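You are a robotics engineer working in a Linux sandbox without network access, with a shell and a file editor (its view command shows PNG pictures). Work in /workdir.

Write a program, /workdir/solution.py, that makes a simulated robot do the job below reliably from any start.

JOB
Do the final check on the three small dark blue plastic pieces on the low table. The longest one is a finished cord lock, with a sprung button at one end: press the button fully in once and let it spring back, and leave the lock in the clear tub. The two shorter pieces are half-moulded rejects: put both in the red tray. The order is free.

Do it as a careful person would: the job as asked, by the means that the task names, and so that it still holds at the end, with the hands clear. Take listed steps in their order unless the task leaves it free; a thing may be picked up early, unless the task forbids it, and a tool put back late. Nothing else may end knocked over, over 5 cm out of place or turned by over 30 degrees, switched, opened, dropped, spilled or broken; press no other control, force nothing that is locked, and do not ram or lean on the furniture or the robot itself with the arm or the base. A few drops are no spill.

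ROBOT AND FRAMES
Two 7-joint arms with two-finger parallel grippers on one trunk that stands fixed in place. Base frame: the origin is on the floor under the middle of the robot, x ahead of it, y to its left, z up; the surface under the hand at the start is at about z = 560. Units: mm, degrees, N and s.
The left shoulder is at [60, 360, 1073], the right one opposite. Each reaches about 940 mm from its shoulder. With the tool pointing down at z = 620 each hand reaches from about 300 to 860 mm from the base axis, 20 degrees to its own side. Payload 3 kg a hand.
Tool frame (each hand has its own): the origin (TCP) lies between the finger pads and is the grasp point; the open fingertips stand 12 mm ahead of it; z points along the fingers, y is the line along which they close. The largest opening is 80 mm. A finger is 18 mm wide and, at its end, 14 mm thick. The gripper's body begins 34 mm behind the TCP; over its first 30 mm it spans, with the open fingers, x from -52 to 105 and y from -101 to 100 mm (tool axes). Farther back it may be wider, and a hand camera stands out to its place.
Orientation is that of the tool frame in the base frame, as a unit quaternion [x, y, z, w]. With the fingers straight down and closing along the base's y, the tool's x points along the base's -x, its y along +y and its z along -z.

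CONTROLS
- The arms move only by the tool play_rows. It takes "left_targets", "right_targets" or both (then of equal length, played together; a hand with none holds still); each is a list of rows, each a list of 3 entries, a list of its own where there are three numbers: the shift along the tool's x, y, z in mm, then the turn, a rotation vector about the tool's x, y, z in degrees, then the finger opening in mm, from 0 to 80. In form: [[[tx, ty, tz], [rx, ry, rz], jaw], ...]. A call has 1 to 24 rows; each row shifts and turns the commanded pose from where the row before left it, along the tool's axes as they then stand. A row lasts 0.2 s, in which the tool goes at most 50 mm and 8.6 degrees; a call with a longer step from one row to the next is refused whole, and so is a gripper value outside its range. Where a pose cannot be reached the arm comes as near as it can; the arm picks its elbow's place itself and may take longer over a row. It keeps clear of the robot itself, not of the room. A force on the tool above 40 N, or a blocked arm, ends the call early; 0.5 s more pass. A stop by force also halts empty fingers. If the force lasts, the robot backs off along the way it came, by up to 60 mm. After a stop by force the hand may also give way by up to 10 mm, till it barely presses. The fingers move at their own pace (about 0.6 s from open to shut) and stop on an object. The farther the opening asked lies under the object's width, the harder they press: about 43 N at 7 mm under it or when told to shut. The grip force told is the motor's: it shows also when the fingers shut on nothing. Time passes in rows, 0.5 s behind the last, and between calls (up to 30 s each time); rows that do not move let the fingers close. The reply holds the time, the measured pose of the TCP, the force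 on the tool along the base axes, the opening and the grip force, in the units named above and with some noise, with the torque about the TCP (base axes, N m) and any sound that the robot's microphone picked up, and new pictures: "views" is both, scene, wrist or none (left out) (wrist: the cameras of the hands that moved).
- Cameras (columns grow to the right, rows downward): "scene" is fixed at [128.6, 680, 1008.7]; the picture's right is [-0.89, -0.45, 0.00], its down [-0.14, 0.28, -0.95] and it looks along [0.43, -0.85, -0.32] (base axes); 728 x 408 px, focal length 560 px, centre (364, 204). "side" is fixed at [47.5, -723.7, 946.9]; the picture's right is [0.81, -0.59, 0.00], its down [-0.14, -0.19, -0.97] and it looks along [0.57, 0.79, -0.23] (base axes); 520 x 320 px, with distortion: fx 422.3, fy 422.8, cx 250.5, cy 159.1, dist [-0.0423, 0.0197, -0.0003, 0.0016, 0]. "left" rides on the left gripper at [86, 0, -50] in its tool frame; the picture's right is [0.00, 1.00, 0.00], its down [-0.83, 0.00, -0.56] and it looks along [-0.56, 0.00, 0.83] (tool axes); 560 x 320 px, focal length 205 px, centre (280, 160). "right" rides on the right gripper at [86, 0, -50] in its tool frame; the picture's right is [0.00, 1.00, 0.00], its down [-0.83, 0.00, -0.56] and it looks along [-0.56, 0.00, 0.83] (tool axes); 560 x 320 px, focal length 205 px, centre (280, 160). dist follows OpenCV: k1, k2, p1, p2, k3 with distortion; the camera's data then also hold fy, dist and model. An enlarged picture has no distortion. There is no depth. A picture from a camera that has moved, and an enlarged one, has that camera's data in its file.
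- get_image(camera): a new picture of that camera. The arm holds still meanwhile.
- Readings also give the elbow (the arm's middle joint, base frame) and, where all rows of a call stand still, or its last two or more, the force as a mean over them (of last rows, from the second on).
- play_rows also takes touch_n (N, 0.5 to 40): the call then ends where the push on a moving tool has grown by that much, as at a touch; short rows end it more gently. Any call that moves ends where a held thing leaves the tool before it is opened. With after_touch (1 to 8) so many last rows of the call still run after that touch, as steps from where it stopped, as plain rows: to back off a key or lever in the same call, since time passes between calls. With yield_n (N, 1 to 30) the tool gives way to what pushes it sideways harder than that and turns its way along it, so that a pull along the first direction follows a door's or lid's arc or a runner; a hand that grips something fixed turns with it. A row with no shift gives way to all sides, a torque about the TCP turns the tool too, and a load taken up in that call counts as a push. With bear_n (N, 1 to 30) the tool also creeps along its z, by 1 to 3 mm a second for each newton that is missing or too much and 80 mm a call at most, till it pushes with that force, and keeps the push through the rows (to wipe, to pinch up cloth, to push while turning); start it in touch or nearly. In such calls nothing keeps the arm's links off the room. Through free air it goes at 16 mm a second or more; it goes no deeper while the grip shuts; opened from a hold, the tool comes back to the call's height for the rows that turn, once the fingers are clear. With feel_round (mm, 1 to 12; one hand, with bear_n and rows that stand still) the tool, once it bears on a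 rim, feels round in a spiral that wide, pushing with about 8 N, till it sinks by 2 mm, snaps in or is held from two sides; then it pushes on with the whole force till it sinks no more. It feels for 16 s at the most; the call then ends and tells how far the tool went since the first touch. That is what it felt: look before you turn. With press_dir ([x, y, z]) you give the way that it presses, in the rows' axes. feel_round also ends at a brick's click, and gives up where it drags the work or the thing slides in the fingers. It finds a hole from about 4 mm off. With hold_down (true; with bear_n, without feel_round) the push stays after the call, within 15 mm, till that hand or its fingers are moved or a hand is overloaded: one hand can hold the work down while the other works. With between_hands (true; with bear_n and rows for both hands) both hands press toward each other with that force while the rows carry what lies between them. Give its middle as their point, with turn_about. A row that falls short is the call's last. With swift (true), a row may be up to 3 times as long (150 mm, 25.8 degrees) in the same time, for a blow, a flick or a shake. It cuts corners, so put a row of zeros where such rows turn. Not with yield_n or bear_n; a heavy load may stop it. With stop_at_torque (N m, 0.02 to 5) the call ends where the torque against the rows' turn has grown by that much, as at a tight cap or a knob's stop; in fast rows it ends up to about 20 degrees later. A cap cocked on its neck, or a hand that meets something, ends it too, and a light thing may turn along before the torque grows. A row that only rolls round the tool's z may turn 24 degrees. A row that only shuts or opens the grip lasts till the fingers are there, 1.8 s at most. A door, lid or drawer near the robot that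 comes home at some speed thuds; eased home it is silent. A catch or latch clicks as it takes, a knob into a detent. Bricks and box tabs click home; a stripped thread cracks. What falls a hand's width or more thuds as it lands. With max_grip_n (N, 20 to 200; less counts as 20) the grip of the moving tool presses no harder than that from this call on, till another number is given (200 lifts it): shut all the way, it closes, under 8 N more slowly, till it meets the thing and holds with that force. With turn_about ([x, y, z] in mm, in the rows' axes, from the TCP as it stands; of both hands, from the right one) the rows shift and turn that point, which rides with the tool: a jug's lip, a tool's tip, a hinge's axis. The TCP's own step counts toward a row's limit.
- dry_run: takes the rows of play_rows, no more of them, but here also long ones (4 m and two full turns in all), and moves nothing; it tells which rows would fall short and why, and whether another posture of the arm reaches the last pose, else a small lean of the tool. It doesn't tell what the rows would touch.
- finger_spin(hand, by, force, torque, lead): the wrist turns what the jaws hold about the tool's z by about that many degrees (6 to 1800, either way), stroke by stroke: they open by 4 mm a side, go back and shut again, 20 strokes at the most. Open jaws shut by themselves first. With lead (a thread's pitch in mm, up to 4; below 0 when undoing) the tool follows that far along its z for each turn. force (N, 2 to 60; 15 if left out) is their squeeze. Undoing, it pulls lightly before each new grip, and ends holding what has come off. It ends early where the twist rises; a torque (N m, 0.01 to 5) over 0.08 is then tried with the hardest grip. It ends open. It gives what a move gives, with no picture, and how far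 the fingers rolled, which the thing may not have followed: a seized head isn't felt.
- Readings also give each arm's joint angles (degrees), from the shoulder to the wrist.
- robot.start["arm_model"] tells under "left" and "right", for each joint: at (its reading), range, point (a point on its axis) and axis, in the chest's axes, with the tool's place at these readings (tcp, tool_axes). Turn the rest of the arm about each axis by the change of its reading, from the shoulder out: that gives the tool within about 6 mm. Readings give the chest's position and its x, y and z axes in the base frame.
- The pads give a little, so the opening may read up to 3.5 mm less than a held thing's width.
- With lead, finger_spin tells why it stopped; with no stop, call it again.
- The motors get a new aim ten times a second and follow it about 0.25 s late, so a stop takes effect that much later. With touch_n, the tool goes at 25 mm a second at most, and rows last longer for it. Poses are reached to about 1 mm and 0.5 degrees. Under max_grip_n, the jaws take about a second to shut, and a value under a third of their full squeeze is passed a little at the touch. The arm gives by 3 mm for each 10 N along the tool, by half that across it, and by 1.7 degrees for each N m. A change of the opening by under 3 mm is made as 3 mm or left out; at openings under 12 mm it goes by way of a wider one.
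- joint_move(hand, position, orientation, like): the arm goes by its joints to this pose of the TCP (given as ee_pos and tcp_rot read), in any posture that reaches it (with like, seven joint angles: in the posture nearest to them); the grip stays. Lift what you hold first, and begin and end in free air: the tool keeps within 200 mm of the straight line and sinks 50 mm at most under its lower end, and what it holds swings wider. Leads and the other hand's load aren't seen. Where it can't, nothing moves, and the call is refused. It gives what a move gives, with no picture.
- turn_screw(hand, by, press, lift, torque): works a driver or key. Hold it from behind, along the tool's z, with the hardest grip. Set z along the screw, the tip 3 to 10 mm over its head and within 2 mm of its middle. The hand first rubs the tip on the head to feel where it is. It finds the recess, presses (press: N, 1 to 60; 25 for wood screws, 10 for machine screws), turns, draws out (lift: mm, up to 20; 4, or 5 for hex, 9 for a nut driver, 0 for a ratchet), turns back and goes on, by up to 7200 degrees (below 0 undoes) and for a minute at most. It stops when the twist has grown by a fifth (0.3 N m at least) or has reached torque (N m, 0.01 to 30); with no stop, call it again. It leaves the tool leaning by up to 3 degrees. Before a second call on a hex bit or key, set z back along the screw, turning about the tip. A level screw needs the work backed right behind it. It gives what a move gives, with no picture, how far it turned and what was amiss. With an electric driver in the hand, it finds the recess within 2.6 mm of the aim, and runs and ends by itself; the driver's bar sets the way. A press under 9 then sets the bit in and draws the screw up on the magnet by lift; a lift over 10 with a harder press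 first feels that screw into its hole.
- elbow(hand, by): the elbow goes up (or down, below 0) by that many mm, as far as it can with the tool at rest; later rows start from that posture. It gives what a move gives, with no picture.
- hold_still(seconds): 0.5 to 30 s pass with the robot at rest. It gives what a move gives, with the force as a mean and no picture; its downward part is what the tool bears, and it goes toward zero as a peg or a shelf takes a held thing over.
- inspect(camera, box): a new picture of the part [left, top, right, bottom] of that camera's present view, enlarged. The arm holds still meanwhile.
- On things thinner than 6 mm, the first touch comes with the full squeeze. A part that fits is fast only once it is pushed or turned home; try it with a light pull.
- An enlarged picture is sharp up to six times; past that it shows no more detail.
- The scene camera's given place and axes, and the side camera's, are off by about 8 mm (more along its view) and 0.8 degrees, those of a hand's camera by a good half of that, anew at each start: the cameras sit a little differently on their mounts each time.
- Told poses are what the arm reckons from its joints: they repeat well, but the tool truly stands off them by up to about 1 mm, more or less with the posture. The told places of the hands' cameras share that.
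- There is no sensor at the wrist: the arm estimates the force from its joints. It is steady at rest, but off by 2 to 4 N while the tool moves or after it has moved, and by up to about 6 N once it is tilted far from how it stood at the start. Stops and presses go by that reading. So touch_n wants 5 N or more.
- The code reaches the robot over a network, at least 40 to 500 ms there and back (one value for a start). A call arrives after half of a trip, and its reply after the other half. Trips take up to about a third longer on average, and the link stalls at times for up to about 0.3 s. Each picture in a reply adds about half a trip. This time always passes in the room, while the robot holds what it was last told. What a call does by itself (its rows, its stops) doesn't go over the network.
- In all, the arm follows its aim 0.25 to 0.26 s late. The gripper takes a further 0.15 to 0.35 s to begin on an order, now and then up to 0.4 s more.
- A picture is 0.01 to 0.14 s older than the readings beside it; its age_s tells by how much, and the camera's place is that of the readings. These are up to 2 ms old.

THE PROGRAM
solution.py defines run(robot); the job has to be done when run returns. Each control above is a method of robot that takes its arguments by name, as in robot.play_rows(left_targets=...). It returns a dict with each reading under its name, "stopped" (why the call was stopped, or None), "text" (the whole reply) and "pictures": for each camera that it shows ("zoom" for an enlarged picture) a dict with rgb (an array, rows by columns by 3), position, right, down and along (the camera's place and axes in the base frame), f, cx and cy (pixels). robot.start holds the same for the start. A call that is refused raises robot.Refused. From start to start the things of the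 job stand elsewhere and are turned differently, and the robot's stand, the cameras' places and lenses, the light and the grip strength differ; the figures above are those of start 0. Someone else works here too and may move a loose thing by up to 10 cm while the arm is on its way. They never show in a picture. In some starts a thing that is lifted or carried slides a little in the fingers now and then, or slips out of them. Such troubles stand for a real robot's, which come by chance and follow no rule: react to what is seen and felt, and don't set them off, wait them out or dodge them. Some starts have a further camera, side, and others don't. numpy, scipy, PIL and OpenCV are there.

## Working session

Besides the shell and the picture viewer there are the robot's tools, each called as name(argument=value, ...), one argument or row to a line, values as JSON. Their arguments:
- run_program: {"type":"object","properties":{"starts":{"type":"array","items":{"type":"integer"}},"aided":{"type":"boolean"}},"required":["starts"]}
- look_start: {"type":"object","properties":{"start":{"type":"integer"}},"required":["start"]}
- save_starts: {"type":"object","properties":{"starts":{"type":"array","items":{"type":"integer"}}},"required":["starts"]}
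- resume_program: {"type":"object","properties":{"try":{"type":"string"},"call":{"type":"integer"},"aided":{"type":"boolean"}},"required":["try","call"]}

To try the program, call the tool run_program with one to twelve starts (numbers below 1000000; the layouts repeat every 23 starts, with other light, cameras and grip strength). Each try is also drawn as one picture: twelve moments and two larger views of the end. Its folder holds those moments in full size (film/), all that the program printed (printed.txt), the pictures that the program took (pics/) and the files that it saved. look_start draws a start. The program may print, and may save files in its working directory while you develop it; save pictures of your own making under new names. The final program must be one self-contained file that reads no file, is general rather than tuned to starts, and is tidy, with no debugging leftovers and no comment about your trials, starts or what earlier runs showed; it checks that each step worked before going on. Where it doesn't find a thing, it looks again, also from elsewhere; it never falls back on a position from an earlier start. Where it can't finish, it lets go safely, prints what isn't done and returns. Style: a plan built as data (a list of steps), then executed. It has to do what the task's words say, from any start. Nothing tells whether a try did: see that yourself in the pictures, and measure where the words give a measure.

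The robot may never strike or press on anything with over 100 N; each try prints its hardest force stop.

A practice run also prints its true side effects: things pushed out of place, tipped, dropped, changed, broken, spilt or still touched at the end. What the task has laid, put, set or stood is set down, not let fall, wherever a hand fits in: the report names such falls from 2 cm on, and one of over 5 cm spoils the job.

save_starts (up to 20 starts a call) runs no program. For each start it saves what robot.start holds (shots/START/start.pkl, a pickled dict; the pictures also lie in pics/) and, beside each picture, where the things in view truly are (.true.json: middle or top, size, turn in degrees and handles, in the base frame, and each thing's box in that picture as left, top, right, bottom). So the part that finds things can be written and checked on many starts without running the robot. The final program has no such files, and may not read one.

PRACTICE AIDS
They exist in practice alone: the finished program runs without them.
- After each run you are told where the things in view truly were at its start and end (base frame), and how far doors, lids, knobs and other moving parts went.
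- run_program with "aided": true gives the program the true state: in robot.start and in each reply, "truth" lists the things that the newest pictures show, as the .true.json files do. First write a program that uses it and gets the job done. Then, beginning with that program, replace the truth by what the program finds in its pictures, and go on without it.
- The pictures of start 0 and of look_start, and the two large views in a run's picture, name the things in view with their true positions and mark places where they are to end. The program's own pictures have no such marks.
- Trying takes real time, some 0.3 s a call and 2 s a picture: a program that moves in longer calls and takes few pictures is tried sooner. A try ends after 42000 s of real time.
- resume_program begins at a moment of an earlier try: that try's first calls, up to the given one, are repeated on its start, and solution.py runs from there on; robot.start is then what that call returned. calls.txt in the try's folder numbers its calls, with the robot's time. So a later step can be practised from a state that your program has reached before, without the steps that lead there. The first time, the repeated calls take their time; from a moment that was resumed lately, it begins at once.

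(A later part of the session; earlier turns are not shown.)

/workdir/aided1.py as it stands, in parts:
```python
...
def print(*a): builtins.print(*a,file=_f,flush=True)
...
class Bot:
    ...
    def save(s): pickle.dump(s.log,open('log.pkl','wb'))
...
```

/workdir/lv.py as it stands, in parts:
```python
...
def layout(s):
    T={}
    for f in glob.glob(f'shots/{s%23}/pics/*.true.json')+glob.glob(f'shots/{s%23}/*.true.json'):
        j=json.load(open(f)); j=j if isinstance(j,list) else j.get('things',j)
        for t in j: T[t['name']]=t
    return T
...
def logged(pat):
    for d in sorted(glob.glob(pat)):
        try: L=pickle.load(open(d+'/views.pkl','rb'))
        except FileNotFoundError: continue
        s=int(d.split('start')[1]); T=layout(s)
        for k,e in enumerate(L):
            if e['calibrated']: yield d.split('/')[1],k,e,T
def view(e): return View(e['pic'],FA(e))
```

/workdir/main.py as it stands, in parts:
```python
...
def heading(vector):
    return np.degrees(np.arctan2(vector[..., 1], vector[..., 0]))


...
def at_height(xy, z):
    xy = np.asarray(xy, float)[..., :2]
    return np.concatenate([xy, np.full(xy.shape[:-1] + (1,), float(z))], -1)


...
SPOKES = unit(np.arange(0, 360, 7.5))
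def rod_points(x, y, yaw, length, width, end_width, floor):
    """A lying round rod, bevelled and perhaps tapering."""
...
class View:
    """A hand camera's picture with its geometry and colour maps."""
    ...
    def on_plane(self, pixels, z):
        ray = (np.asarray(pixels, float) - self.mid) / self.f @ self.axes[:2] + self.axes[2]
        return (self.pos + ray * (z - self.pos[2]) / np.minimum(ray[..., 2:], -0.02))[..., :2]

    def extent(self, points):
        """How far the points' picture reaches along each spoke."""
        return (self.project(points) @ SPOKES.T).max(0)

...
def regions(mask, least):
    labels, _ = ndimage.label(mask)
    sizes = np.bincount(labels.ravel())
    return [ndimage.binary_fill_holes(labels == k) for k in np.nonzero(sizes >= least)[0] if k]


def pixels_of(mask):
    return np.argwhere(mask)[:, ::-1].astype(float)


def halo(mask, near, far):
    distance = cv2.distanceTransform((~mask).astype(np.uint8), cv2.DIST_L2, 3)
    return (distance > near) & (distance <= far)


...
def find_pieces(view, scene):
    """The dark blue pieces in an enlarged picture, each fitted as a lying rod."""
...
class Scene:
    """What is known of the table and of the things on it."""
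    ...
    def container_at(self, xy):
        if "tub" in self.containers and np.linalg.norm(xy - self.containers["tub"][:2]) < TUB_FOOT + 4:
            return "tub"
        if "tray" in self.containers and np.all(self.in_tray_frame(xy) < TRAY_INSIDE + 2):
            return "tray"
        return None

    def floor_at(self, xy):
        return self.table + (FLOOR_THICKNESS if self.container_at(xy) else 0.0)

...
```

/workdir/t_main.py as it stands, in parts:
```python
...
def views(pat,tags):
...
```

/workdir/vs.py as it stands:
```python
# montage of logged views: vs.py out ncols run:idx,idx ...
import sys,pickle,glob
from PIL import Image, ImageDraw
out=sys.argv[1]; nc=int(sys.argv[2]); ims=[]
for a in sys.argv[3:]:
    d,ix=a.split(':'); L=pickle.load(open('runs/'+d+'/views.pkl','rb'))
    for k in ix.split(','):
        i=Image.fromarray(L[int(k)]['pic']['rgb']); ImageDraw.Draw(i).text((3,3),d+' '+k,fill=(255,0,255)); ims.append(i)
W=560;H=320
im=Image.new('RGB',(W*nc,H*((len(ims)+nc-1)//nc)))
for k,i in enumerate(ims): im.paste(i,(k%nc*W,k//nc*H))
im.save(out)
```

```bash
cd /workdir && python vs.py v/a.png 2 018_start3016:24,25,26,27 && grep -n "find_pieces" runs/018_start3016/dev.txt | grep "P(" | cut -c1-200; tail -60 runs/018_start3016/dev.txt | cut -c1-160; sed -n 85,135p runs/017_start3022/calls.txt | tr '\n' ';'; ls runs/017_start3022/pics | grep png | tr '\n' ' '
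```

```text
19:  13.1 # 11     find_pieces(V, S) -> [P([446.6 -55.5] yaw -178 L 10.9 w 7.7 fl 560.0), P([466.7  25.9] yaw 3 L 30.9 w 9.8 fl 560.0)]
21:  13.1 # 12     find_pieces(V, S) -> [P([438.3 104.4] yaw -177 L 13.5 w 9.8 fl 560.0)]
58:  35.1 # 31         find_pieces(V, S) -> [P([463.2  25.5] yaw -179 L 31.1 w 9.4 fl 560.0)]
80:  53.9 # 43       find_pieces(V, S) -> [P([462.9  25.4] yaw -178 L 31.1 w 9.9 fl 560.0)]
97:  57.2 # 49           find_pieces(V, S) -> [P([462.9  25.5] yaw -178 L 31.0 w 9.8 fl 560.0)]
143:  91.4 # 74     find_pieces(V, S) -> [P([697.2  93.3] yaw 350 L 31.5 w 11.0 fl 564.0)]
162:  97.3 # 82     find_pieces(V, S) -> [P([434.5 102.2] yaw 182 L 13.4 w 9.7 fl 560.0)]
164:  97.3 # 83     find_pieces(V, S) -> [P([442.1 -58.8] yaw 186 L 11.0 w 7.5 fl 560.0)]
192: 108.6 # 95           find_pieces(V, S) -> [P([437.3 105.1] yaw -177 L 13.7 w 9.7 fl 560.0)]
228: 140.9 #117     find_pieces(V, S) -> [P([821.8 -77.9] yaw -141 L 13.7 w 9.5 fl 564.8)]
243: 145.6 #122           find_pieces(V, S) -> [P([445.7 -54.6] yaw -177 L 10.8 w 7.4 fl 560.8)]
265: 163.4 #134       find_pieces(V, S) -> [P([822.2 -77.1] yaw 39 L 15.5 w 9.5 fl 564.6)]
281: 176.6 #145     find_pieces(V, S) -> [P([822.1 -77.9] yaw -141 L 13.8 w 9.6 fl 564.6), P([833.2 -51.5] yaw 37 L 12.1 w 8.0 fl 564.6)]
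292: 178.9 #149     find_pieces(V, S) -> [P([822.  -78.1] yaw -141 L 13.7 w 9.7 fl 564.6), P([833.1 -51.7] yaw 37 L 12.1 w 8.1 fl 564.6)]
313: 191.4 #156       find_pieces(V, S) -> [P([818.1 -82.4] yaw -145 L 15.1 w 8.8 fl 564.6), P([827.7 -56.5] yaw -150 L 12.8 w 7.8 fl 564.6)]
317: 191.4 #158       find_pieces(V, S) -> [P([818.3 -82.4] yaw -146 L 15.0 w 8.9 fl 564.6), P([827.8 -56.4] yaw -151 L 13.1 w 7.9 fl 564.6)]
321: 191.4 #160       find_pieces(V, S) -> [P([818.5 -82.3] yaw -146 L 15.4 w 9.1 fl 564.6), P([828.1 -56.4] yaw -150 L 13.0 w 7.8 fl 564.6)]
330: 197.2 #164       find_pieces(V, S) -> [P([817.7 -83.4] yaw 219 L 13.8 w 8.7 fl 564.6), P([829.  -56.6] yaw 39 L 10.9 w 6.5 fl 564.6)]
334: 197.2 #166       find_pieces(V, S) -> [P([817.7 -83.3] yaw 219 L 13.9 w 8.8 fl 564.6), P([829.1 -56.8] yaw 221 L 11.0 w 6.4 fl 564.6)]
338: 197.2 #168       find_pieces(V, S) -> [P([817.8 -83.5] yaw 218 L 13.8 w 8.6 fl 564.6)]
347: 203.8 #172       find_pieces(V, S) -> [P([699.4  91.7] yaw 359 L 31.3 w 9.9 fl 564.6)]
 178.9 #148     find_spots(V, S) -> [[700.4  97.2], [822.5 -77.2], [833.2 -50.6], [ 774.  -342.1]]
 178.9 #149     view 57 right f=1234
 178.9 #149     find_pieces(V, S) -> [P([822.  -78.1] yaw -141 L 13.7 w 9.7 fl 564.6), P([833.1 -51.7] yaw 37 L 12.1 w 8.1 fl 564.6)]
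 178.9 #149   put(reject, 2)
 178.9 #149 recheck(lock, 1)
 178.9 #149   look_into(tub)
 178.9 #149     park(right)
 183.5 #150       move(right, [ 400. -480.  900.    0.    0.]) -> None
 187.0 #151     move(left, [731.5  88.5 780.6 -22.    0. ]) -> None
 187.0 #152     view 58 left f=205
 187.0 #152     find_tub(V, 560.6) -> [713.  96.   0.]
 187.0 #152     find_tray(V, 560.6) -> [821.9 -95.5 128.7]
 187.0 #152     find_spots(V, S) -> [[697.4  95.2], [818.4 -81. ], [828.9 -53.9], [ 828.6 -159.2], [792.5 -35.5], [ 885.5 -119.1], [775.8 -48.5], [780.9 316.2],
 187.0 #153     view 59 left f=1234
 187.0 #153     find_pieces(V, S) -> []
 187.0 #153   put(lock, 1)
 187.0 #153     search(fn, the lock)
 191.4 #154       move(left, [ 400. -120.  780.    0.    0.]) -> None
 191.4 #155       view 60 left f=205
 191.4 #155       find_tub(V, 560.6) -> None
 191.4 #155       find_tray(V, 560.6) -> [819.7 -93.7 127.9]
 191.4 #155       find_spots(V, S) -> [[824.6 -82.6], [558.8  29.5], [795.7 -36.8], [832.7 -55.6], [792.4 320.5], [ 890.8 -116.4]]
 191.4 #156       view 61 left f=1234
 191.4 #156       find_pieces(V, S) -> [P([818.1 -82.4] yaw -145 L 15.1 w 8.8 fl 564.6), P([827.7 -56.5] yaw -150 L 12.8 w 7.8 fl 564.6)]
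 191.4 #157       view 62 left f=1234
 191.4 #157       find_pieces(V, S) -> []
 191.4 #158       view 63 left f=1234
 191.4 #158       find_pieces(V, S) -> [P([818.3 -82.4] yaw -146 L 15.0 w 8.9 fl 564.6), P([827.8 -56.4] yaw -151 L 13.1 w 7.9 fl 564.6)]
 191.4 #159       view 64 left f=1234
 191.4 #159       find_pieces(V, S) -> []
 191.4 #160       view 65 left f=1234
 191.4 #160       find_pieces(V, S) -> [P([818.5 -82.3] yaw -146 L 15.4 w 9.1 fl 564.6), P([828.1 -56.4] yaw -150 L 13.0 w 7.8 fl 564.6)]
 197.2 #161       move(left, [720. 240. 780.   0.   0.]) -> None
 197.2 #162       view 66 left f=205
 197.2 #162       find_tub(V, 560.6) -> [711.5  96.    0. ]
 197.2 #162       find_tray(V, 560.6) -> [821.6 -96.6 -50.8]
 197.2 #162       find_spots(V, S) -> [[696.3  93.1], [817.9 -83.1], [829.2 -56.5], [ 887.4 -119.9], [795.7 -41.7], [791.3 -45.2], [774.5 -57.3], [781.1 -53.7],
 197.2 #163       view 67 left f=1234
 197.2 #163       find_pieces(V, S) -> []
 197.2 #164       view 68 left f=1234
 197.2 #164       find_pieces(V, S) -> [P([817.7 -83.4] yaw 219 L 13.8 w 8.7 fl 564.6), P([829.  -56.6] yaw 39 L 10.9 w 6.5 fl 564.6)]
 197.2 #165       view 69 left f=1234
 197.2 #165       find_pieces(V, S) -> []
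 197.2 #166       view 70 left f=1234
 197.2 #166       find_pieces(V, S) -> [P([817.7 -83.3] yaw 219 L 13.9 w 8.8 fl 564.6), P([829.1 -56.8] yaw 221 L 11.0 w 6.4 fl 564.6)]
 197.2 #167       view 71 left f=1234
 197.2 #167       find_pieces(V, S) -> []
 197.2 #168       view 72 left f=1234
 197.2 #168       find_pieces(V, S) -> [P([817.8 -83.5] yaw 218 L 13.8 w 8.6 fl 564.6)]
 197.2 #169       view 73 left f=1234
 197.2 #169       find_pieces(V, S) -> []
 203.8 #170       move(left, [640. -80. 780.   0.   0.]) -> None
 203.8 #171       view 74 left f=205
 203.8 #171       find_tub(V, 560.6) -> [713.   94.5   0. ]
 203.8 #171       find_tray(V, 560.6) -> [821.9 -95.  128.6]
 203.8 #171       find_spots(V, S) -> [[699.3  94.1], [820.1 -80.7], [828.5 -54.1], [558.2  32.4], [790.9 -31.5], [778.7 319.3], [ 540.9 -359.3], [ 891.9 -115.4
 203.8 #172       view 75 left f=1234
 203.8 #172       find_pieces(V, S) -> [P([699.4  91.7] yaw 359 L 31.3 w 9.9 fl 564.6)]
 203.8 #172 park(left)
 208.6 #173   move(left, [400. 480. 900.   0.   0.]) -> None
85 106.6 s play_rows;86 108.7 s play_rows;87 110.8 s play_rows;88 112.2 s play_rows;89 113.9 s play_rows;90 115.5 s play_rows;91 115.7 s get_image;92 116.3 s inspect;93 119.8 s play_rows;94 120.0 s get_image;95 120.5 s inspect;96 120.8 s inspect;97 121.1 s inspect;98 121.3 s inspect;99 121.6 s inspect;100 121.9 s inspect;101 124.2 s play_rows;102 124.4 s get_image;103 124.9 s inspect;104 125.2 s inspect;105 125.4 s inspect;106 125.7 s inspect;107 126.0 s inspect;108 126.3 s inspect;109 126.5 s inspect;110 126.8 s inspect;111 127.1 s inspect;112 127.3 s inspect;113 128.2 s dry_run;114 133.9 s play_rows;115 134.8 s play_rows;116 134.9 s get_image;117 135.2 s inspect;118 135.6 s dry_run;119 141.1 s play_rows;120 141.9 s play_rows;121 146.2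 s play_rows;122 148.8 s play_rows;123 149.7 s play_rows;124 151.1 s play_rows;125 151.4 s dry_run;126 152.7 s play_rows;127 155.1 s play_rows;128 157.6 s play_rows;129 157.8 s get_image;130 158.2 s inspect;131 159.6 s play_rows;132 160.7 s play_rows;133 160.9 s get_image;134 161.3 s inspect;135 161.6 s inspect;000_left.png 000_right.png 000_scene.png 000_side.png 003_right.png 004_zoom.png 007_zoom.png 009_zoom.png 011_right.png 012_zoom.png 013_zoom.png 017_right.png 018_zoom.png 031_right.png 033_zoom.png 038_right.png 039_zoom.png 053_right.png 067_left.png 068_zoom.png 070_zoom.png 073_zoom.png 075_left.png 076_zoom.png 081_right.png 082_zoom.png 096_right.png 097_zoom.png 109_right.png 110_zoom.png 113_right.png 114_zoom.png 115_zoom.png 116_zoom.png 117_zoom.png 118_zoom.png 119_zoom.png 121_right.png 122_zoom.png 123_zoom.png 124_zoom.png 125_zoom.png 126_zoom.png 127_zoom.png 129_zoom.png 130_zoom.png 131_zoom.png 132_zoom.png 137_right.png 138_zoom.png 153_right.png 154_zoom.png 157_right.png 158_zoom.png 159_zoom.png 170_right.png 171_zoom.png 172_zoom.png 175_right.png 176_zoom.png 177_zoom.png 180_left.png 181_zoom.png 
```

View /workdir/v/a.png

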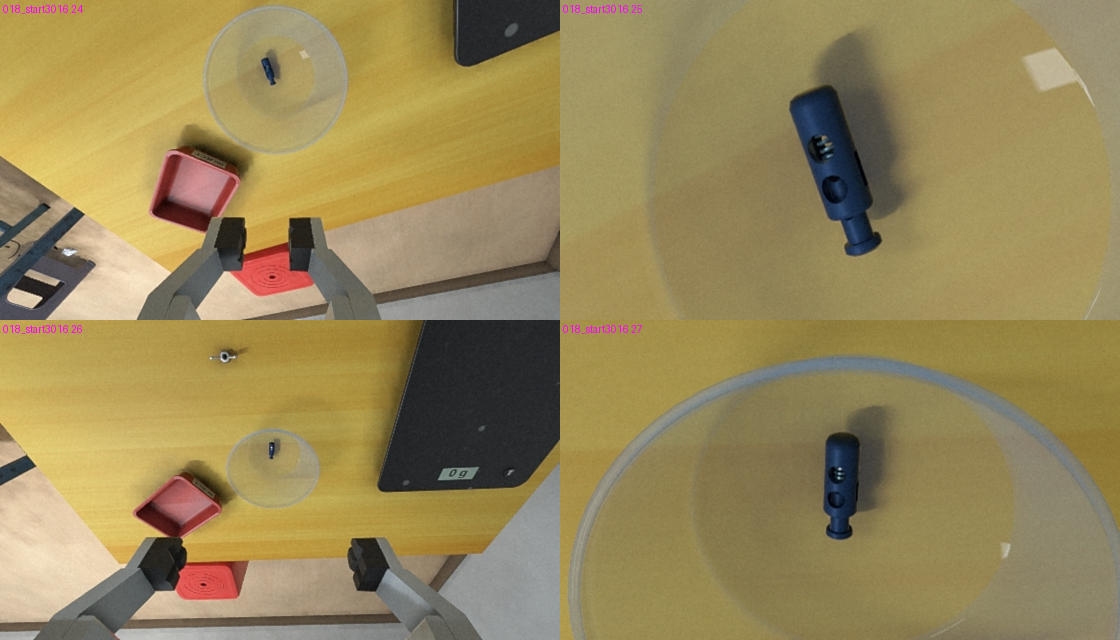

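```bash
cd /workdir && cat lv.py; cat > t_mask.py <<'E'
import sys,pickle,numpy as np,cv2
from main import *
from lv import *
E
python - <<'E'
import pickle,numpy as np,cv2,types
from main import *
L=pickle.load(open('runs/018_start3016/views.pkl','rb'))
def mk(e):
    arm=types.SimpleNamespace(camera_shift=e['shift'],gap=e['gap'],position=e['position'],rotation=Rotation.from_quat(e['quat']))
    return View(e['pic'],arm)
rows=[]
for k in (25,27,67):
    v=mk(L[k]); dark=v.light<0.5*np.percentile(v.light,70)
    m=dark&(v.blue>-0.12)
    b=np.clip((v.blue+0.6)*200,0,255).astype(np.uint8)
    rows.append(np.hstack([L[k]['pic']['rgb'],np.dstack([b]*3),np.dstack([m*255,dark*128,dark*128]).astype(np.uint8)]))
    print(k,np.histogram(v.blue[dark],bins=np.arange(-.5,.7,.05))[0])
cv2.imwrite('v/a.png',np.vstack(rows)[...,::-1])
from PIL import Image
ims=[Image.open('runs/017_start3022/pics/%s.png'%n) for n in '011_right 012_zoom 013_zoom 075_left 109_right 113_right 121_right 137_right 138_zoom'.split()]
im=Image.new('RGB',(1680,960))
for k,i in enumerate(ims): im.paste(i,(k%3*560,k//3*320))
im.save('v/b.png')
E
```

```text
# logged views of main.py runs with truth of the layout
import pickle,glob,json,re,numpy as np
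import main as M
from main import *
np.set_printoptions(linewidth=200,suppress=True,precision=2)
def layout(s):
    T={}
    for f in glob.glob(f'shots/{s%23}/pics/*.true.json')+glob.glob(f'shots/{s%23}/*.true.json'):
        j=json.load(open(f)); j=j if isinstance(j,list) else j.get('things',j)
        for t in j: T[t['name']]=t
    return T
class FA:
    def __init__(s,e): s.position=e['position']; s.rotation=Rotation.from_quat(e['quat']); s.gap=e['gap']; s.camera_shift=e['shift']
def logged(pat):
    for d in sorted(glob.glob(pat)):
        try: L=pickle.load(open(d+'/views.pkl','rb'))
        except FileNotFoundError: continue
        s=int(d.split('start')[1]); T=layout(s)
        for k,e in enumerate(L):
            if e['calibrated']: yield d.split('/')[1],k,e,T
def view(e): return View(e['pic'],FA(e))
25 [   0    0    0    3    6   34   52  150 2283  652  203  209  218  356
  525  548  930 2631 1356   40    7    0    0]
27 [  0   0   0   0   0  36  39  52 788 460 105  85 114 148 178 241 551 978
 465  43   4   0   0]
67 [   0    0    1    6   44   73  155  247 1987 1549  168  182  254  357
  662  849 1981 2487  465   44    3    0    0]
```

View /workdir/v/a.png

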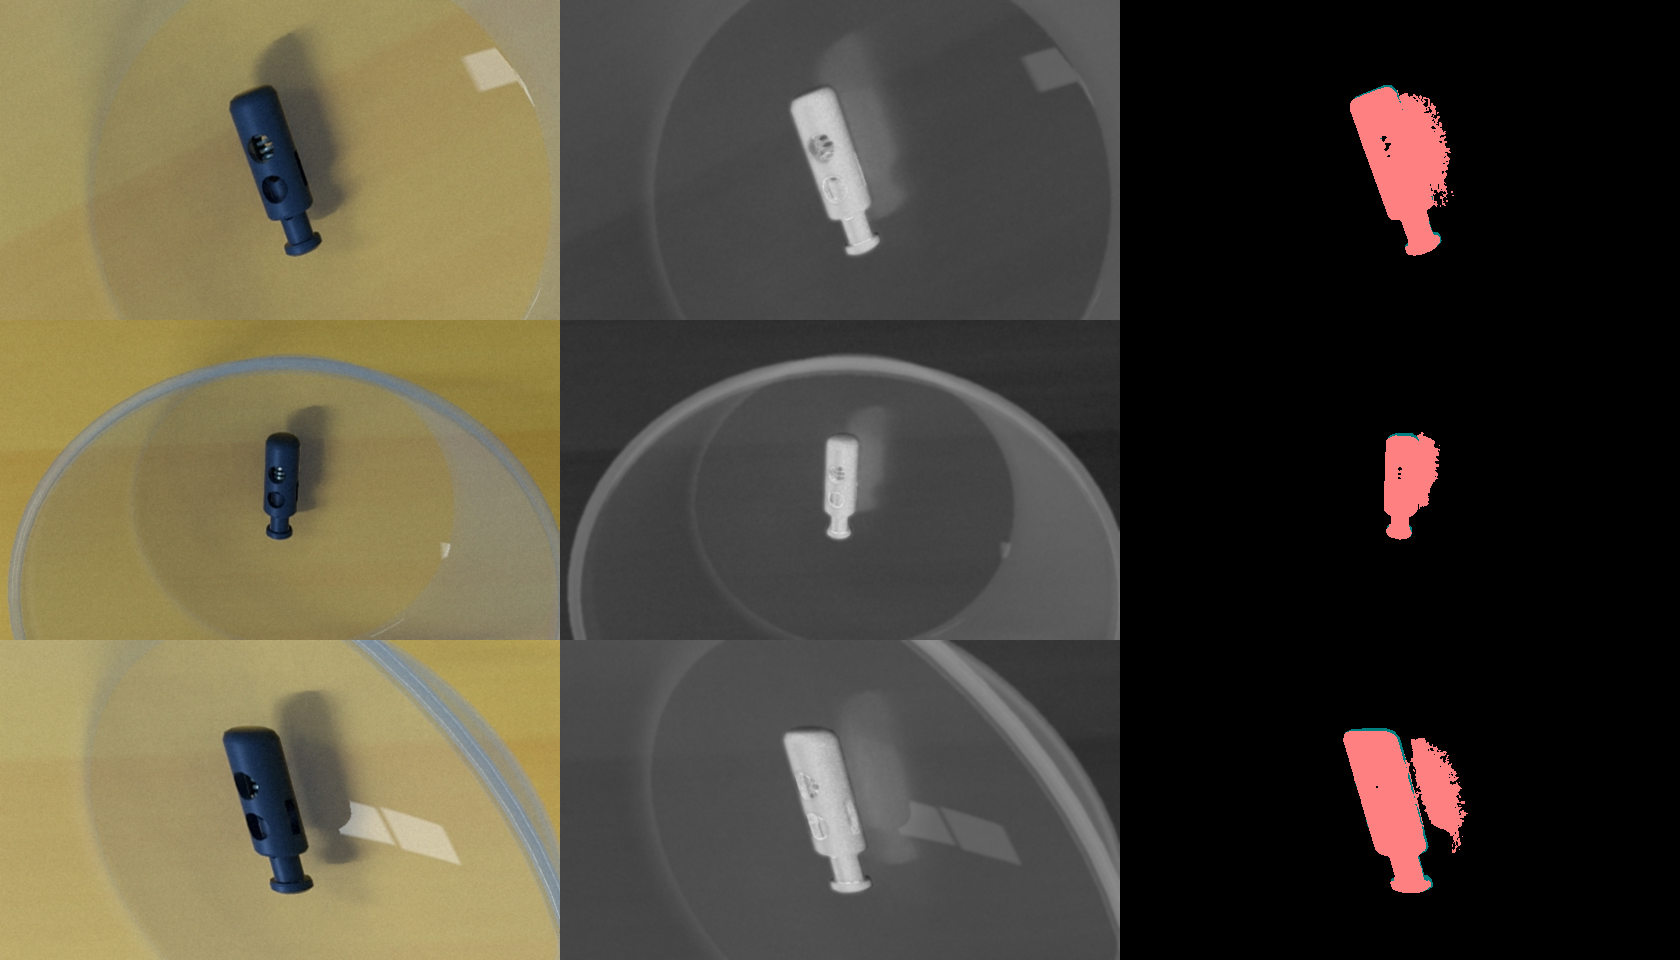

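View /workdir/v/b.png

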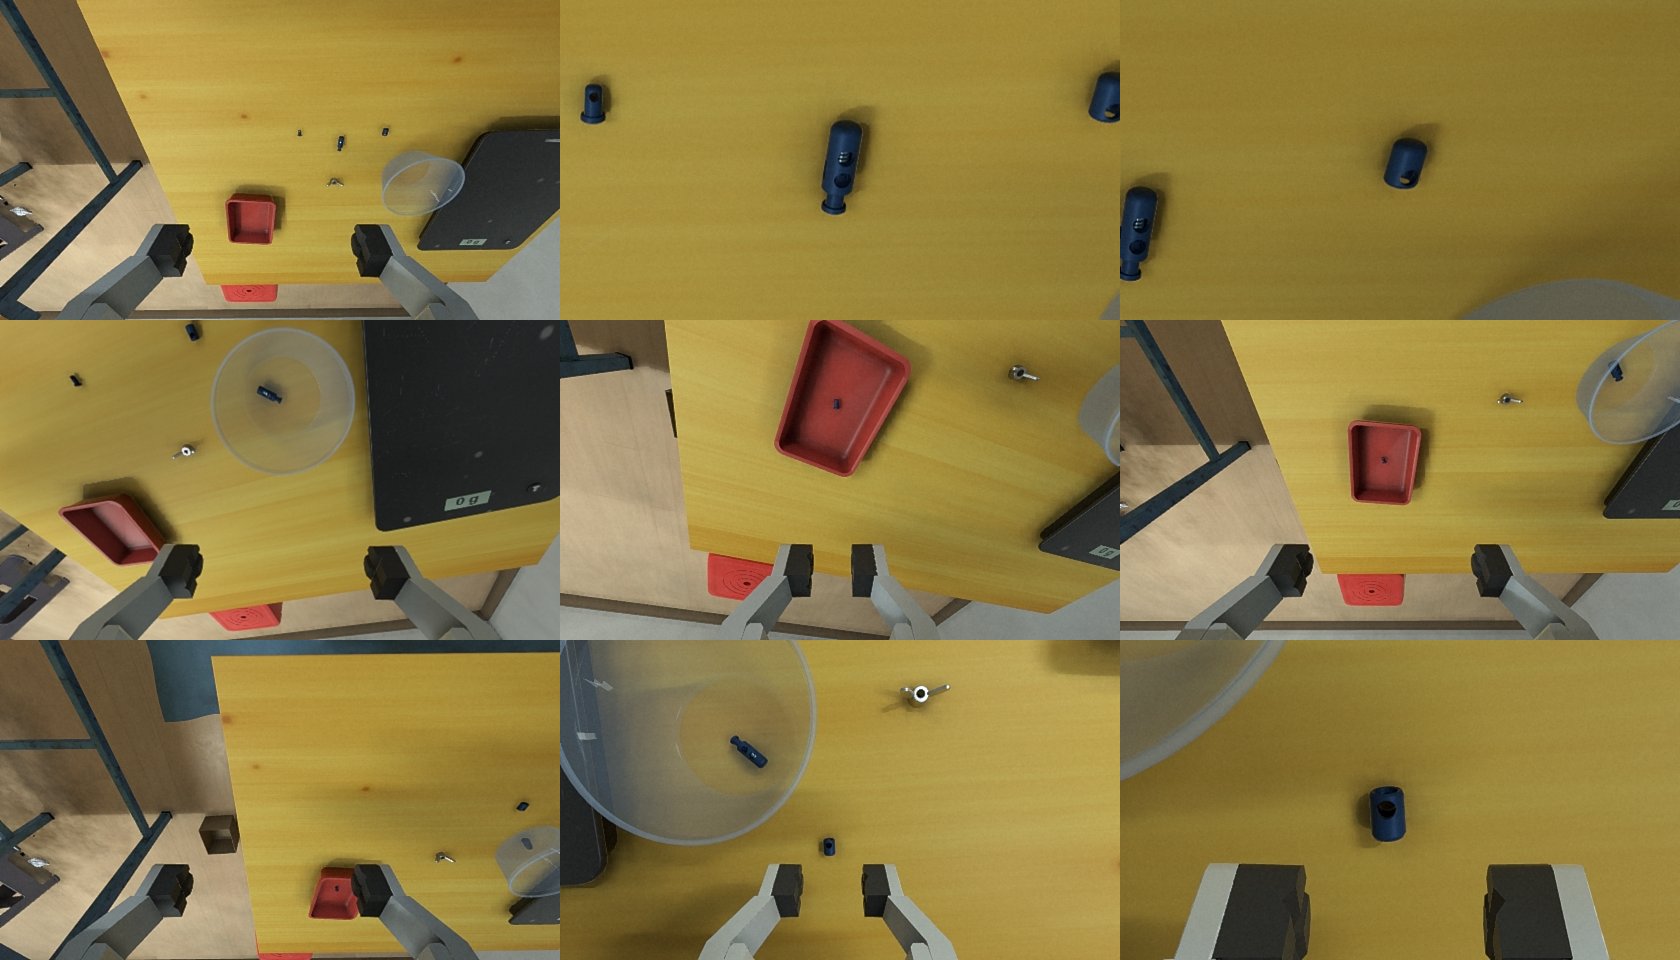

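```bash
cd /workdir && for n in 017_right 031_right 038_right 075_left 081_right 109_right 170_right 180_left; do python -c "
import json;j=json.load(open('runs/017_start3022/pics/$n.json'));print('$n',[round(x,1) for x in j['position']],[round(x,2) for x in j['along']])"; done
grep -h "move(left, \[.* 78[0-9.]* \|move(right, \[.* 78[0-9.]* " runs/018_start3022/dev.txt | cut -c1-120
python - <<'E'
import pickle,numpy as np,cv2,types
import main as M
from lv import *
L=pickle.load(open('runs/018_start3016/views.pkl','rb'))
ls=M.least_squares
def spy(*a,**k):
    r=ls(*a,**k); print('  fit',r.x,'rms %.2f'%np.sqrt(np.mean(r.fun**2))); return r
M.least_squares=spy
sc=Scene(); sc.containers['tub']=np.array([713,96,0.])
for k in (25,67):
    print(k, find_pieces(view(L[k]),sc))
E
```

```text
017_right [512.9, -25.5, 700.3] [-0.0, 0.56, -0.83]
031_right [427.3, 37.6, 701.0] [0.54, 0.16, -0.83]
038_right [426.6, 38.5, 701.5] [0.54, 0.16, -0.83]
075_left [515.1, 232.5, 833.7] [0.54, -0.16, -0.83]
081_right [402.5, -20.0, 700.6] [0.56, -0.01, -0.83]
109_right [651.0, -147.6, 831.9] [0.52, 0.19, -0.83]
170_right [654.1, -147.8, 832.2] [0.52, 0.19, -0.83]
180_left [512.3, 234.9, 832.0] [0.54, -0.15, -0.83]
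  79.6 # 62     move(left, [597.3 209.1 781.4 -15.7   0. ]) -> None
 117.1 # 89     move(right, [ 731.9 -118.6  781.2   19.8    0. ]) -> None
 165.1 #121     move(right, [ 731.3 -117.8  781.3   19.8    0. ]) -> None
 167.2 #125     move(right, [ 730.8 -116.1  781.3   20.     0. ]) -> None
 175.6 #130     move(left, [595.8 210.6 781.3 -15.6   0. ]) -> None
  fit [698.13  94.3  172.51  30.68  10.19  11.  ] rms 1.37
  fit [697.97  94.36 174.88  30.39  11.    11.  ] rms 1.36
  fit [697.98  94.32 351.62  30.37  11.    10.97] rms 1.38
25 []
  fit [696.72  94.63 174.65  31.33  11.    11.  ] rms 2.45
  fit [696.7   94.68 178.65  30.95  11.    11.  ] rms 2.48
  fit [696.15  94.71 278.32  28.07  11.    11.  ] rms 7.01
67 []
```

```bash
cd /workdir && nproc && cat > t_mask.py <<'E'
import sys,pickle,glob,re,numpy as np,cv2
import main as M
from lv import *
from multiprocessing import Pool
def fp(view, scene, share):
    dark = view.light < 0.5 * np.percentile(view.light, 70)
    unhidden = ndimage.binary_erosion(view.free, iterations=2)
    out=[]
    for mask in regions(dark & (view.blue > -0.12), 25):
        core=np.percentile(view.blue[mask], 75 if share is None else 85)
        if not unhidden[mask].all() or core < (0.12 if share is None else 0.14): continue
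        ground=np.median(view.blue[halo(mask,3,12)])
        if share is not None:
            mask=max(regions(mask&(view.blue>ground+share*(core-ground)),1),key=np.sum,default=None)
            if mask is None or mask.sum()<20: continue
        pixels = pixels_of(mask)
        floor = scene.floor_at(view.on_plane(pixels.mean(0), scene.table + 7))
        flat = view.on_plane(pixels, floor + 5)
        spread, directions = np.linalg.eigh(np.cov(flat.T))
        length = np.sqrt(12 * spread[1])
        if not 7 < length < 50: continue
        seen = (pixels @ SPOKES.T).max(0) + 0.5
        mm = np.linalg.norm(view.pos - at_height(flat[0], floor)) / view.f
        fit = min((least_squares(lambda rod: (view.extent(rod_points(*rod, floor)) - seen) * mm,
                                 [*flat.mean(0), heading(directions[:, 1]) + turn, np.clip(length, 11, 35), 8, 8],
                                 bounds=([-np.inf] * 3 + [10, 4, 4], [np.inf] * 3 + [40, 11, 11]), max_nfev=25)
                   for turn in (0, 60, 120)), key=lambda r: r.cost)
        out.append((*fit.x[:4],max(fit.x[4:]),np.sqrt(np.mean(fit.fun**2)),{None:0,'tub':1,'tray':2}[scene.container_at(fit.x[:2])],ground,core))
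    return out
SH=[None,0.35,0.42,0.5]
def one(d):
    cv2.setNumThreads(1); res=[]
    for name,k,e,T in logged(d):
        if e['pic']['f']<500 or e['holding']: continue
        sc=Scene(); sc.table=560.4
        t,r=T['empty clear tub'],T['red parts tray']
        sc.containers={'tub':np.array([*t['middle'][:2],0.]),'tray':np.array([*r['middle'][:2],r['turn']])}
        v=view(e)
        res.append((name,k,e['pic']['f'],[fp(v,sc,s) for s in SH]))
    return res
if __name__=='__main__':
    ds=[d for d in sorted(glob.glob('runs/01[0-8]*')) if glob.glob(d+'/views.pkl')]
    print(len(ds))
    with Pool(8) as p: R=sum(p.map(one,ds,1),[])
    pickle.dump(R,open('mask.pkl','wb'))
E
python -c "
from lv import *
print(layout(0)['red parts tray'])"; ls -d runs/0* | sed 's/_start.*//' | uniq -c | tr '\n' ' '
```

```text
2
{'name': 'red parts tray', 'centre': [815.0, -165.0, 577.0], 'size': [150.0, 105.0, 35.0], 'yaw': 63.0, 'tilt': 0, 'foot_top_z': [560.0, 595.0], 'box': [70, 133, 158, 196]}
      1 runs/003       6 runs/004      12 runs/005       1 runs/006       3 runs/007       8 runs/008      12 runs/013      10 runs/014      10 runs/015       8 runs/016      12 runs/017       2 runs/018 
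```

```bash
cd /workdir && sed -i "s/t\['middle'\]/t['centre']/; s/r\['middle'\]/r['centre']/; s/r\['turn'\]/r['yaw']/; s/Pool(8)/Pool(2)/; s#runs/01\[0-8\]\*#runs/0[01][3-8]*#" t_mask.py && time OMP_NUM_THREADS=1 OPENBLAS_NUM_THREADS=1 timeout 570 python t_mask.py
```

```text
53
real	1m10.742s
user	2m15.326s
sys	0m1.289s
```

```bash
cd /workdir && cat > t_mask2.py <<'E'
import pickle,numpy as np
np.set_printoptions(linewidth=200,suppress=True,precision=2)
R=pickle.load(open('mask.pkl','rb')); print(len(R))
for i,s in enumerate([None,.35,.42,.5]):
    A=np.array([p for r in R for p in r[3][i]])
    print('share',s)
    for c,cn in enumerate(['table','tub','tray']):
        for kind,sel in (('lock',A[:,3]>21),('rej',A[:,3]<=21)):
            B=A[(A[:,6]==c)&sel]
            if len(B)==0: continue
            G=B[B[:,5]<1.2]
            if len(G)==0: print('  ',cn,kind,len(B),0); continue
            print('  ',cn,kind,len(B),len(G),'L',np.percentile(G[:,3],[0,5,50,95,100]),'w',np.percentile(G[:,4],[0,5,50,95,100]),'rms',np.percentile(G[:,5],[50,95,100]),'core',np.percentile(G[:,8],[0,5,50]),'ground',np.percentile(G[:,7],[0,50,100]))
for r in R:
    n=[sum(p[5]<1.2 for p in x) for x in r[3]]
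    if len(set(n))>1: print(r[0],r[1],round(r[2]),n,[np.array(p) for p in r[3][2] if p[5]>=1.2 or n[2]>n[0]][:2])
E
python t_mask2.py
```

```text
1368
share None
   table lock 288 288 L [30.22 30.67 31.12 31.54 32.04] w [ 8.96  9.12  9.45  9.79 10.02] rms [0.12 0.16 0.25] core [0.25 0.3  0.36] ground [-0.52 -0.41 -0.31]
   table rej 298 298 L [10.29 10.58 12.51 13.77 14.25] w [6.91 7.18 8.9  9.75 9.87] rms [0.09 0.15 0.25] core [0.24 0.29 0.35] ground [-0.53 -0.41 -0.3 ]
   tub lock 130 126 L [22.15 30.11 30.86 31.32 34.19] w [ 4.    9.17 10.19 11.   11.  ] rms [0.32 0.93 1.19] core [0.12 0.17 0.37] ground [-0.3  -0.22  0.1 ]
   tub rej 4 3 L [13.26 13.72 17.85 18.56 18.64] w [ 4.    4.18  5.8   9.97 10.43] rms [0.59 1.12 1.18] core [0.15 0.16 0.25] ground [-0.25 -0.04 -0.01]
   tray rej 323 323 L [10.   10.88 13.39 13.86 15.42] w [ 5.82  7.34  8.79  9.6  10.35] rms [0.1  0.23 0.99] core [0.25 0.29 0.36] ground [-0.49 -0.38 -0.1 ]
share 0.35
   table lock 288 288 L [30.22 30.65 31.12 31.52 32.04] w [ 8.96  9.11  9.43  9.77 10.02] rms [0.12 0.16 0.25] core [0.27 0.32 0.38] ground [-0.52 -0.41 -0.31]
   table rej 298 298 L [10.29 10.58 12.51 13.76 14.25] w [6.91 7.15 8.9  9.72 9.87] rms [0.09 0.15 0.25] core [0.25 0.31 0.37] ground [-0.53 -0.41 -0.3 ]
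   tub lock 129 128 L [22.03 30.42 30.87 31.16 32.64] w [ 4.    8.81  9.32  9.6  11.  ] rms [0.12 0.43 0.94] core [0.15 0.24 0.38] ground [-0.3  -0.22  0.1 ]
   tub rej 4 2 L [16.97 17.05 17.78 18.5  18.58] w [5.76 5.92 7.37 8.82 8.99] rms [0.53 0.59 0.6 ] core [0.17 0.18 0.25] ground [-0.25 -0.13 -0.01]
   tray rej 322 322 L [10.   10.85 13.36 13.83 15.42] w [ 5.67  7.12  8.16  9.56 10.35] rms [0.1  0.21 0.48] core [0.26 0.3  0.38] ground [-0.49 -0.38 -0.1 ]
share 0.42
   table lock 288 288 L [30.17 30.59 31.04 31.43 32.04] w [8.89 9.02 9.33 9.62 9.88] rms [0.12 0.16 0.25] core [0.27 0.32 0.38] ground [-0.52 -0.41 -0.31]
   table rej 298 298 L [10.27 10.53 12.41 13.68 14.05] w [6.65 7.08 8.93 9.6  9.82] rms [0.09 0.16 0.23] core [0.25 0.31 0.37] ground [-0.53 -0.41 -0.3 ]
   tub lock 129 128 L [21.65 30.27 30.79 31.09 32.42] w [ 4.    8.74  9.2   9.45 11.  ] rms [0.12 0.42 1.03] core [0.15 0.24 0.38] ground [-0.3  -0.22  0.1 ]
   tub rej 3 2 L [16.66 16.75 17.57 18.38 18.47] w [5.71 5.84 6.99 8.14 8.27] rms [0.57 0.63 0.64] core [0.17 0.18 0.25] ground [-0.25 -0.13 -0.01]
   tray rej 322 322 L [10.   10.78 13.28 13.71 15.61] w [ 5.39  7.12  7.87  9.47 10.35] rms [0.1  0.22 0.49] core [0.26 0.3  0.38] ground [-0.49 -0.38 -0.1 ]
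share 0.5
   table lock 288 288 L [29.96 30.47 30.85 31.3  31.78] w [8.59 8.8  9.22 9.5  9.67] rms [0.14 0.18 0.25] core [0.27 0.32 0.38] ground [-0.52 -0.41 -0.31]
   table rej 298 298 L [10.13 10.43 12.24 13.51 13.84] w [6.61 6.94 8.72 9.48 9.82] rms [0.1  0.17 0.25] core [0.25 0.31 0.37] ground [-0.53 -0.41 -0.3 ]
   tub lock 127 126 L [21.82 30.31 30.7  30.97 32.28] w [ 4.    8.52  9.05  9.38 11.  ] rms [0.12 0.32 1.1 ] core [0.15 0.32 0.38] ground [-0.3  -0.22  0.1 ]
   tub rej 5 5 L [10.78 11.9  18.23 20.89 20.97] w [4.   4.31 7.88 9.39 9.6 ] rms [0.55 1.08 1.19] core [0.15 0.16 0.18] ground [-0.25 -0.04 -0.01]
   tray rej 322 322 L [10.   10.62 13.16 13.61 15.77] w [ 4.    6.35  7.63  9.34 10.07] rms [0.1  0.3  1.03] core [0.26 0.3  0.38] ground [-0.49 -0.38 -0.1 ]
014_start500008 62 1234 [np.int64(2), np.int64(1), np.int64(1), np.int64(1)] []
015_start900011 43 1234 [np.int64(1), 0, 0, 0] []
016_start900013 53 1234 [np.int64(2), np.int64(1), np.int64(1), np.int64(2)] [array([751.06,  91.4 , 155.28,  12.23,   4.  ,   1.22,   1.  ,  -0.04,   0.32])]
018_start3016 25 1234 [np.int64(0), np.int64(1), np.int64(1), np.int64(1)] [array([698.5 ,  92.62, 356.7 ,  30.74,   9.09,   0.12,   1.  ,  -0.22,   0.4 ])]
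018_start3016 59 1234 [np.int64(0), np.int64(1), np.int64(1), np.int64(1)] [array([698.58,  92.64, 176.92,  30.74,   9.21,   0.12,   1.  ,  -0.21,   0.4 ])]
018_start3016 67 1234 [np.int64(0), np.int64(1), np.int64(1), np.int64(1)] [array([698.22,  90.95, 176.09,  30.76,   9.19,   0.16,   1.  ,  -0.18,   0.38])]
```

```bash
cd /workdir && python vs.py v/a.png 3 014_start500008:62 015_start900011:43 016_start900013:53 && python - <<'E'
import pickle,numpy as np
np.set_printoptions(linewidth=200,suppress=True,precision=2)
for r in pickle.load(open('mask.pkl','rb')):
    if (r[0],r[1]) in [('014_start500008',62),('015_start900011',43),('016_start900013',53)]:
        print(r[0]); print(np.array(r[3][0])); print(np.array(r[3][1]))
E
```

```text
014_start500008
[[ 669.8  -139.14 -170.85   10.      5.82    0.99    2.     -0.23    0.4 ]
 [ 713.61 -139.62 -161.6    13.62    9.12    0.13    2.     -0.28    0.39]]
[[ 713.71 -139.67 -161.24   13.35    8.99    0.12    2.     -0.28    0.4 ]]
015_start900011
[[691.89 191.28 347.31  33.01   8.91   0.4    1.    -0.1    0.12]]
[]
016_start900013
[[747.09  85.27 144.89  31.27   4.     0.84   1.     0.1    0.18]
 [750.78  91.79 334.59  13.26   4.     1.18   1.    -0.04   0.25]]
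[[743.77  87.3  143.85  22.77   4.     0.94   1.     0.1    0.19]
 [750.95  91.56 154.48  12.59   4.     1.2    1.    -0.04   0.32]]
```

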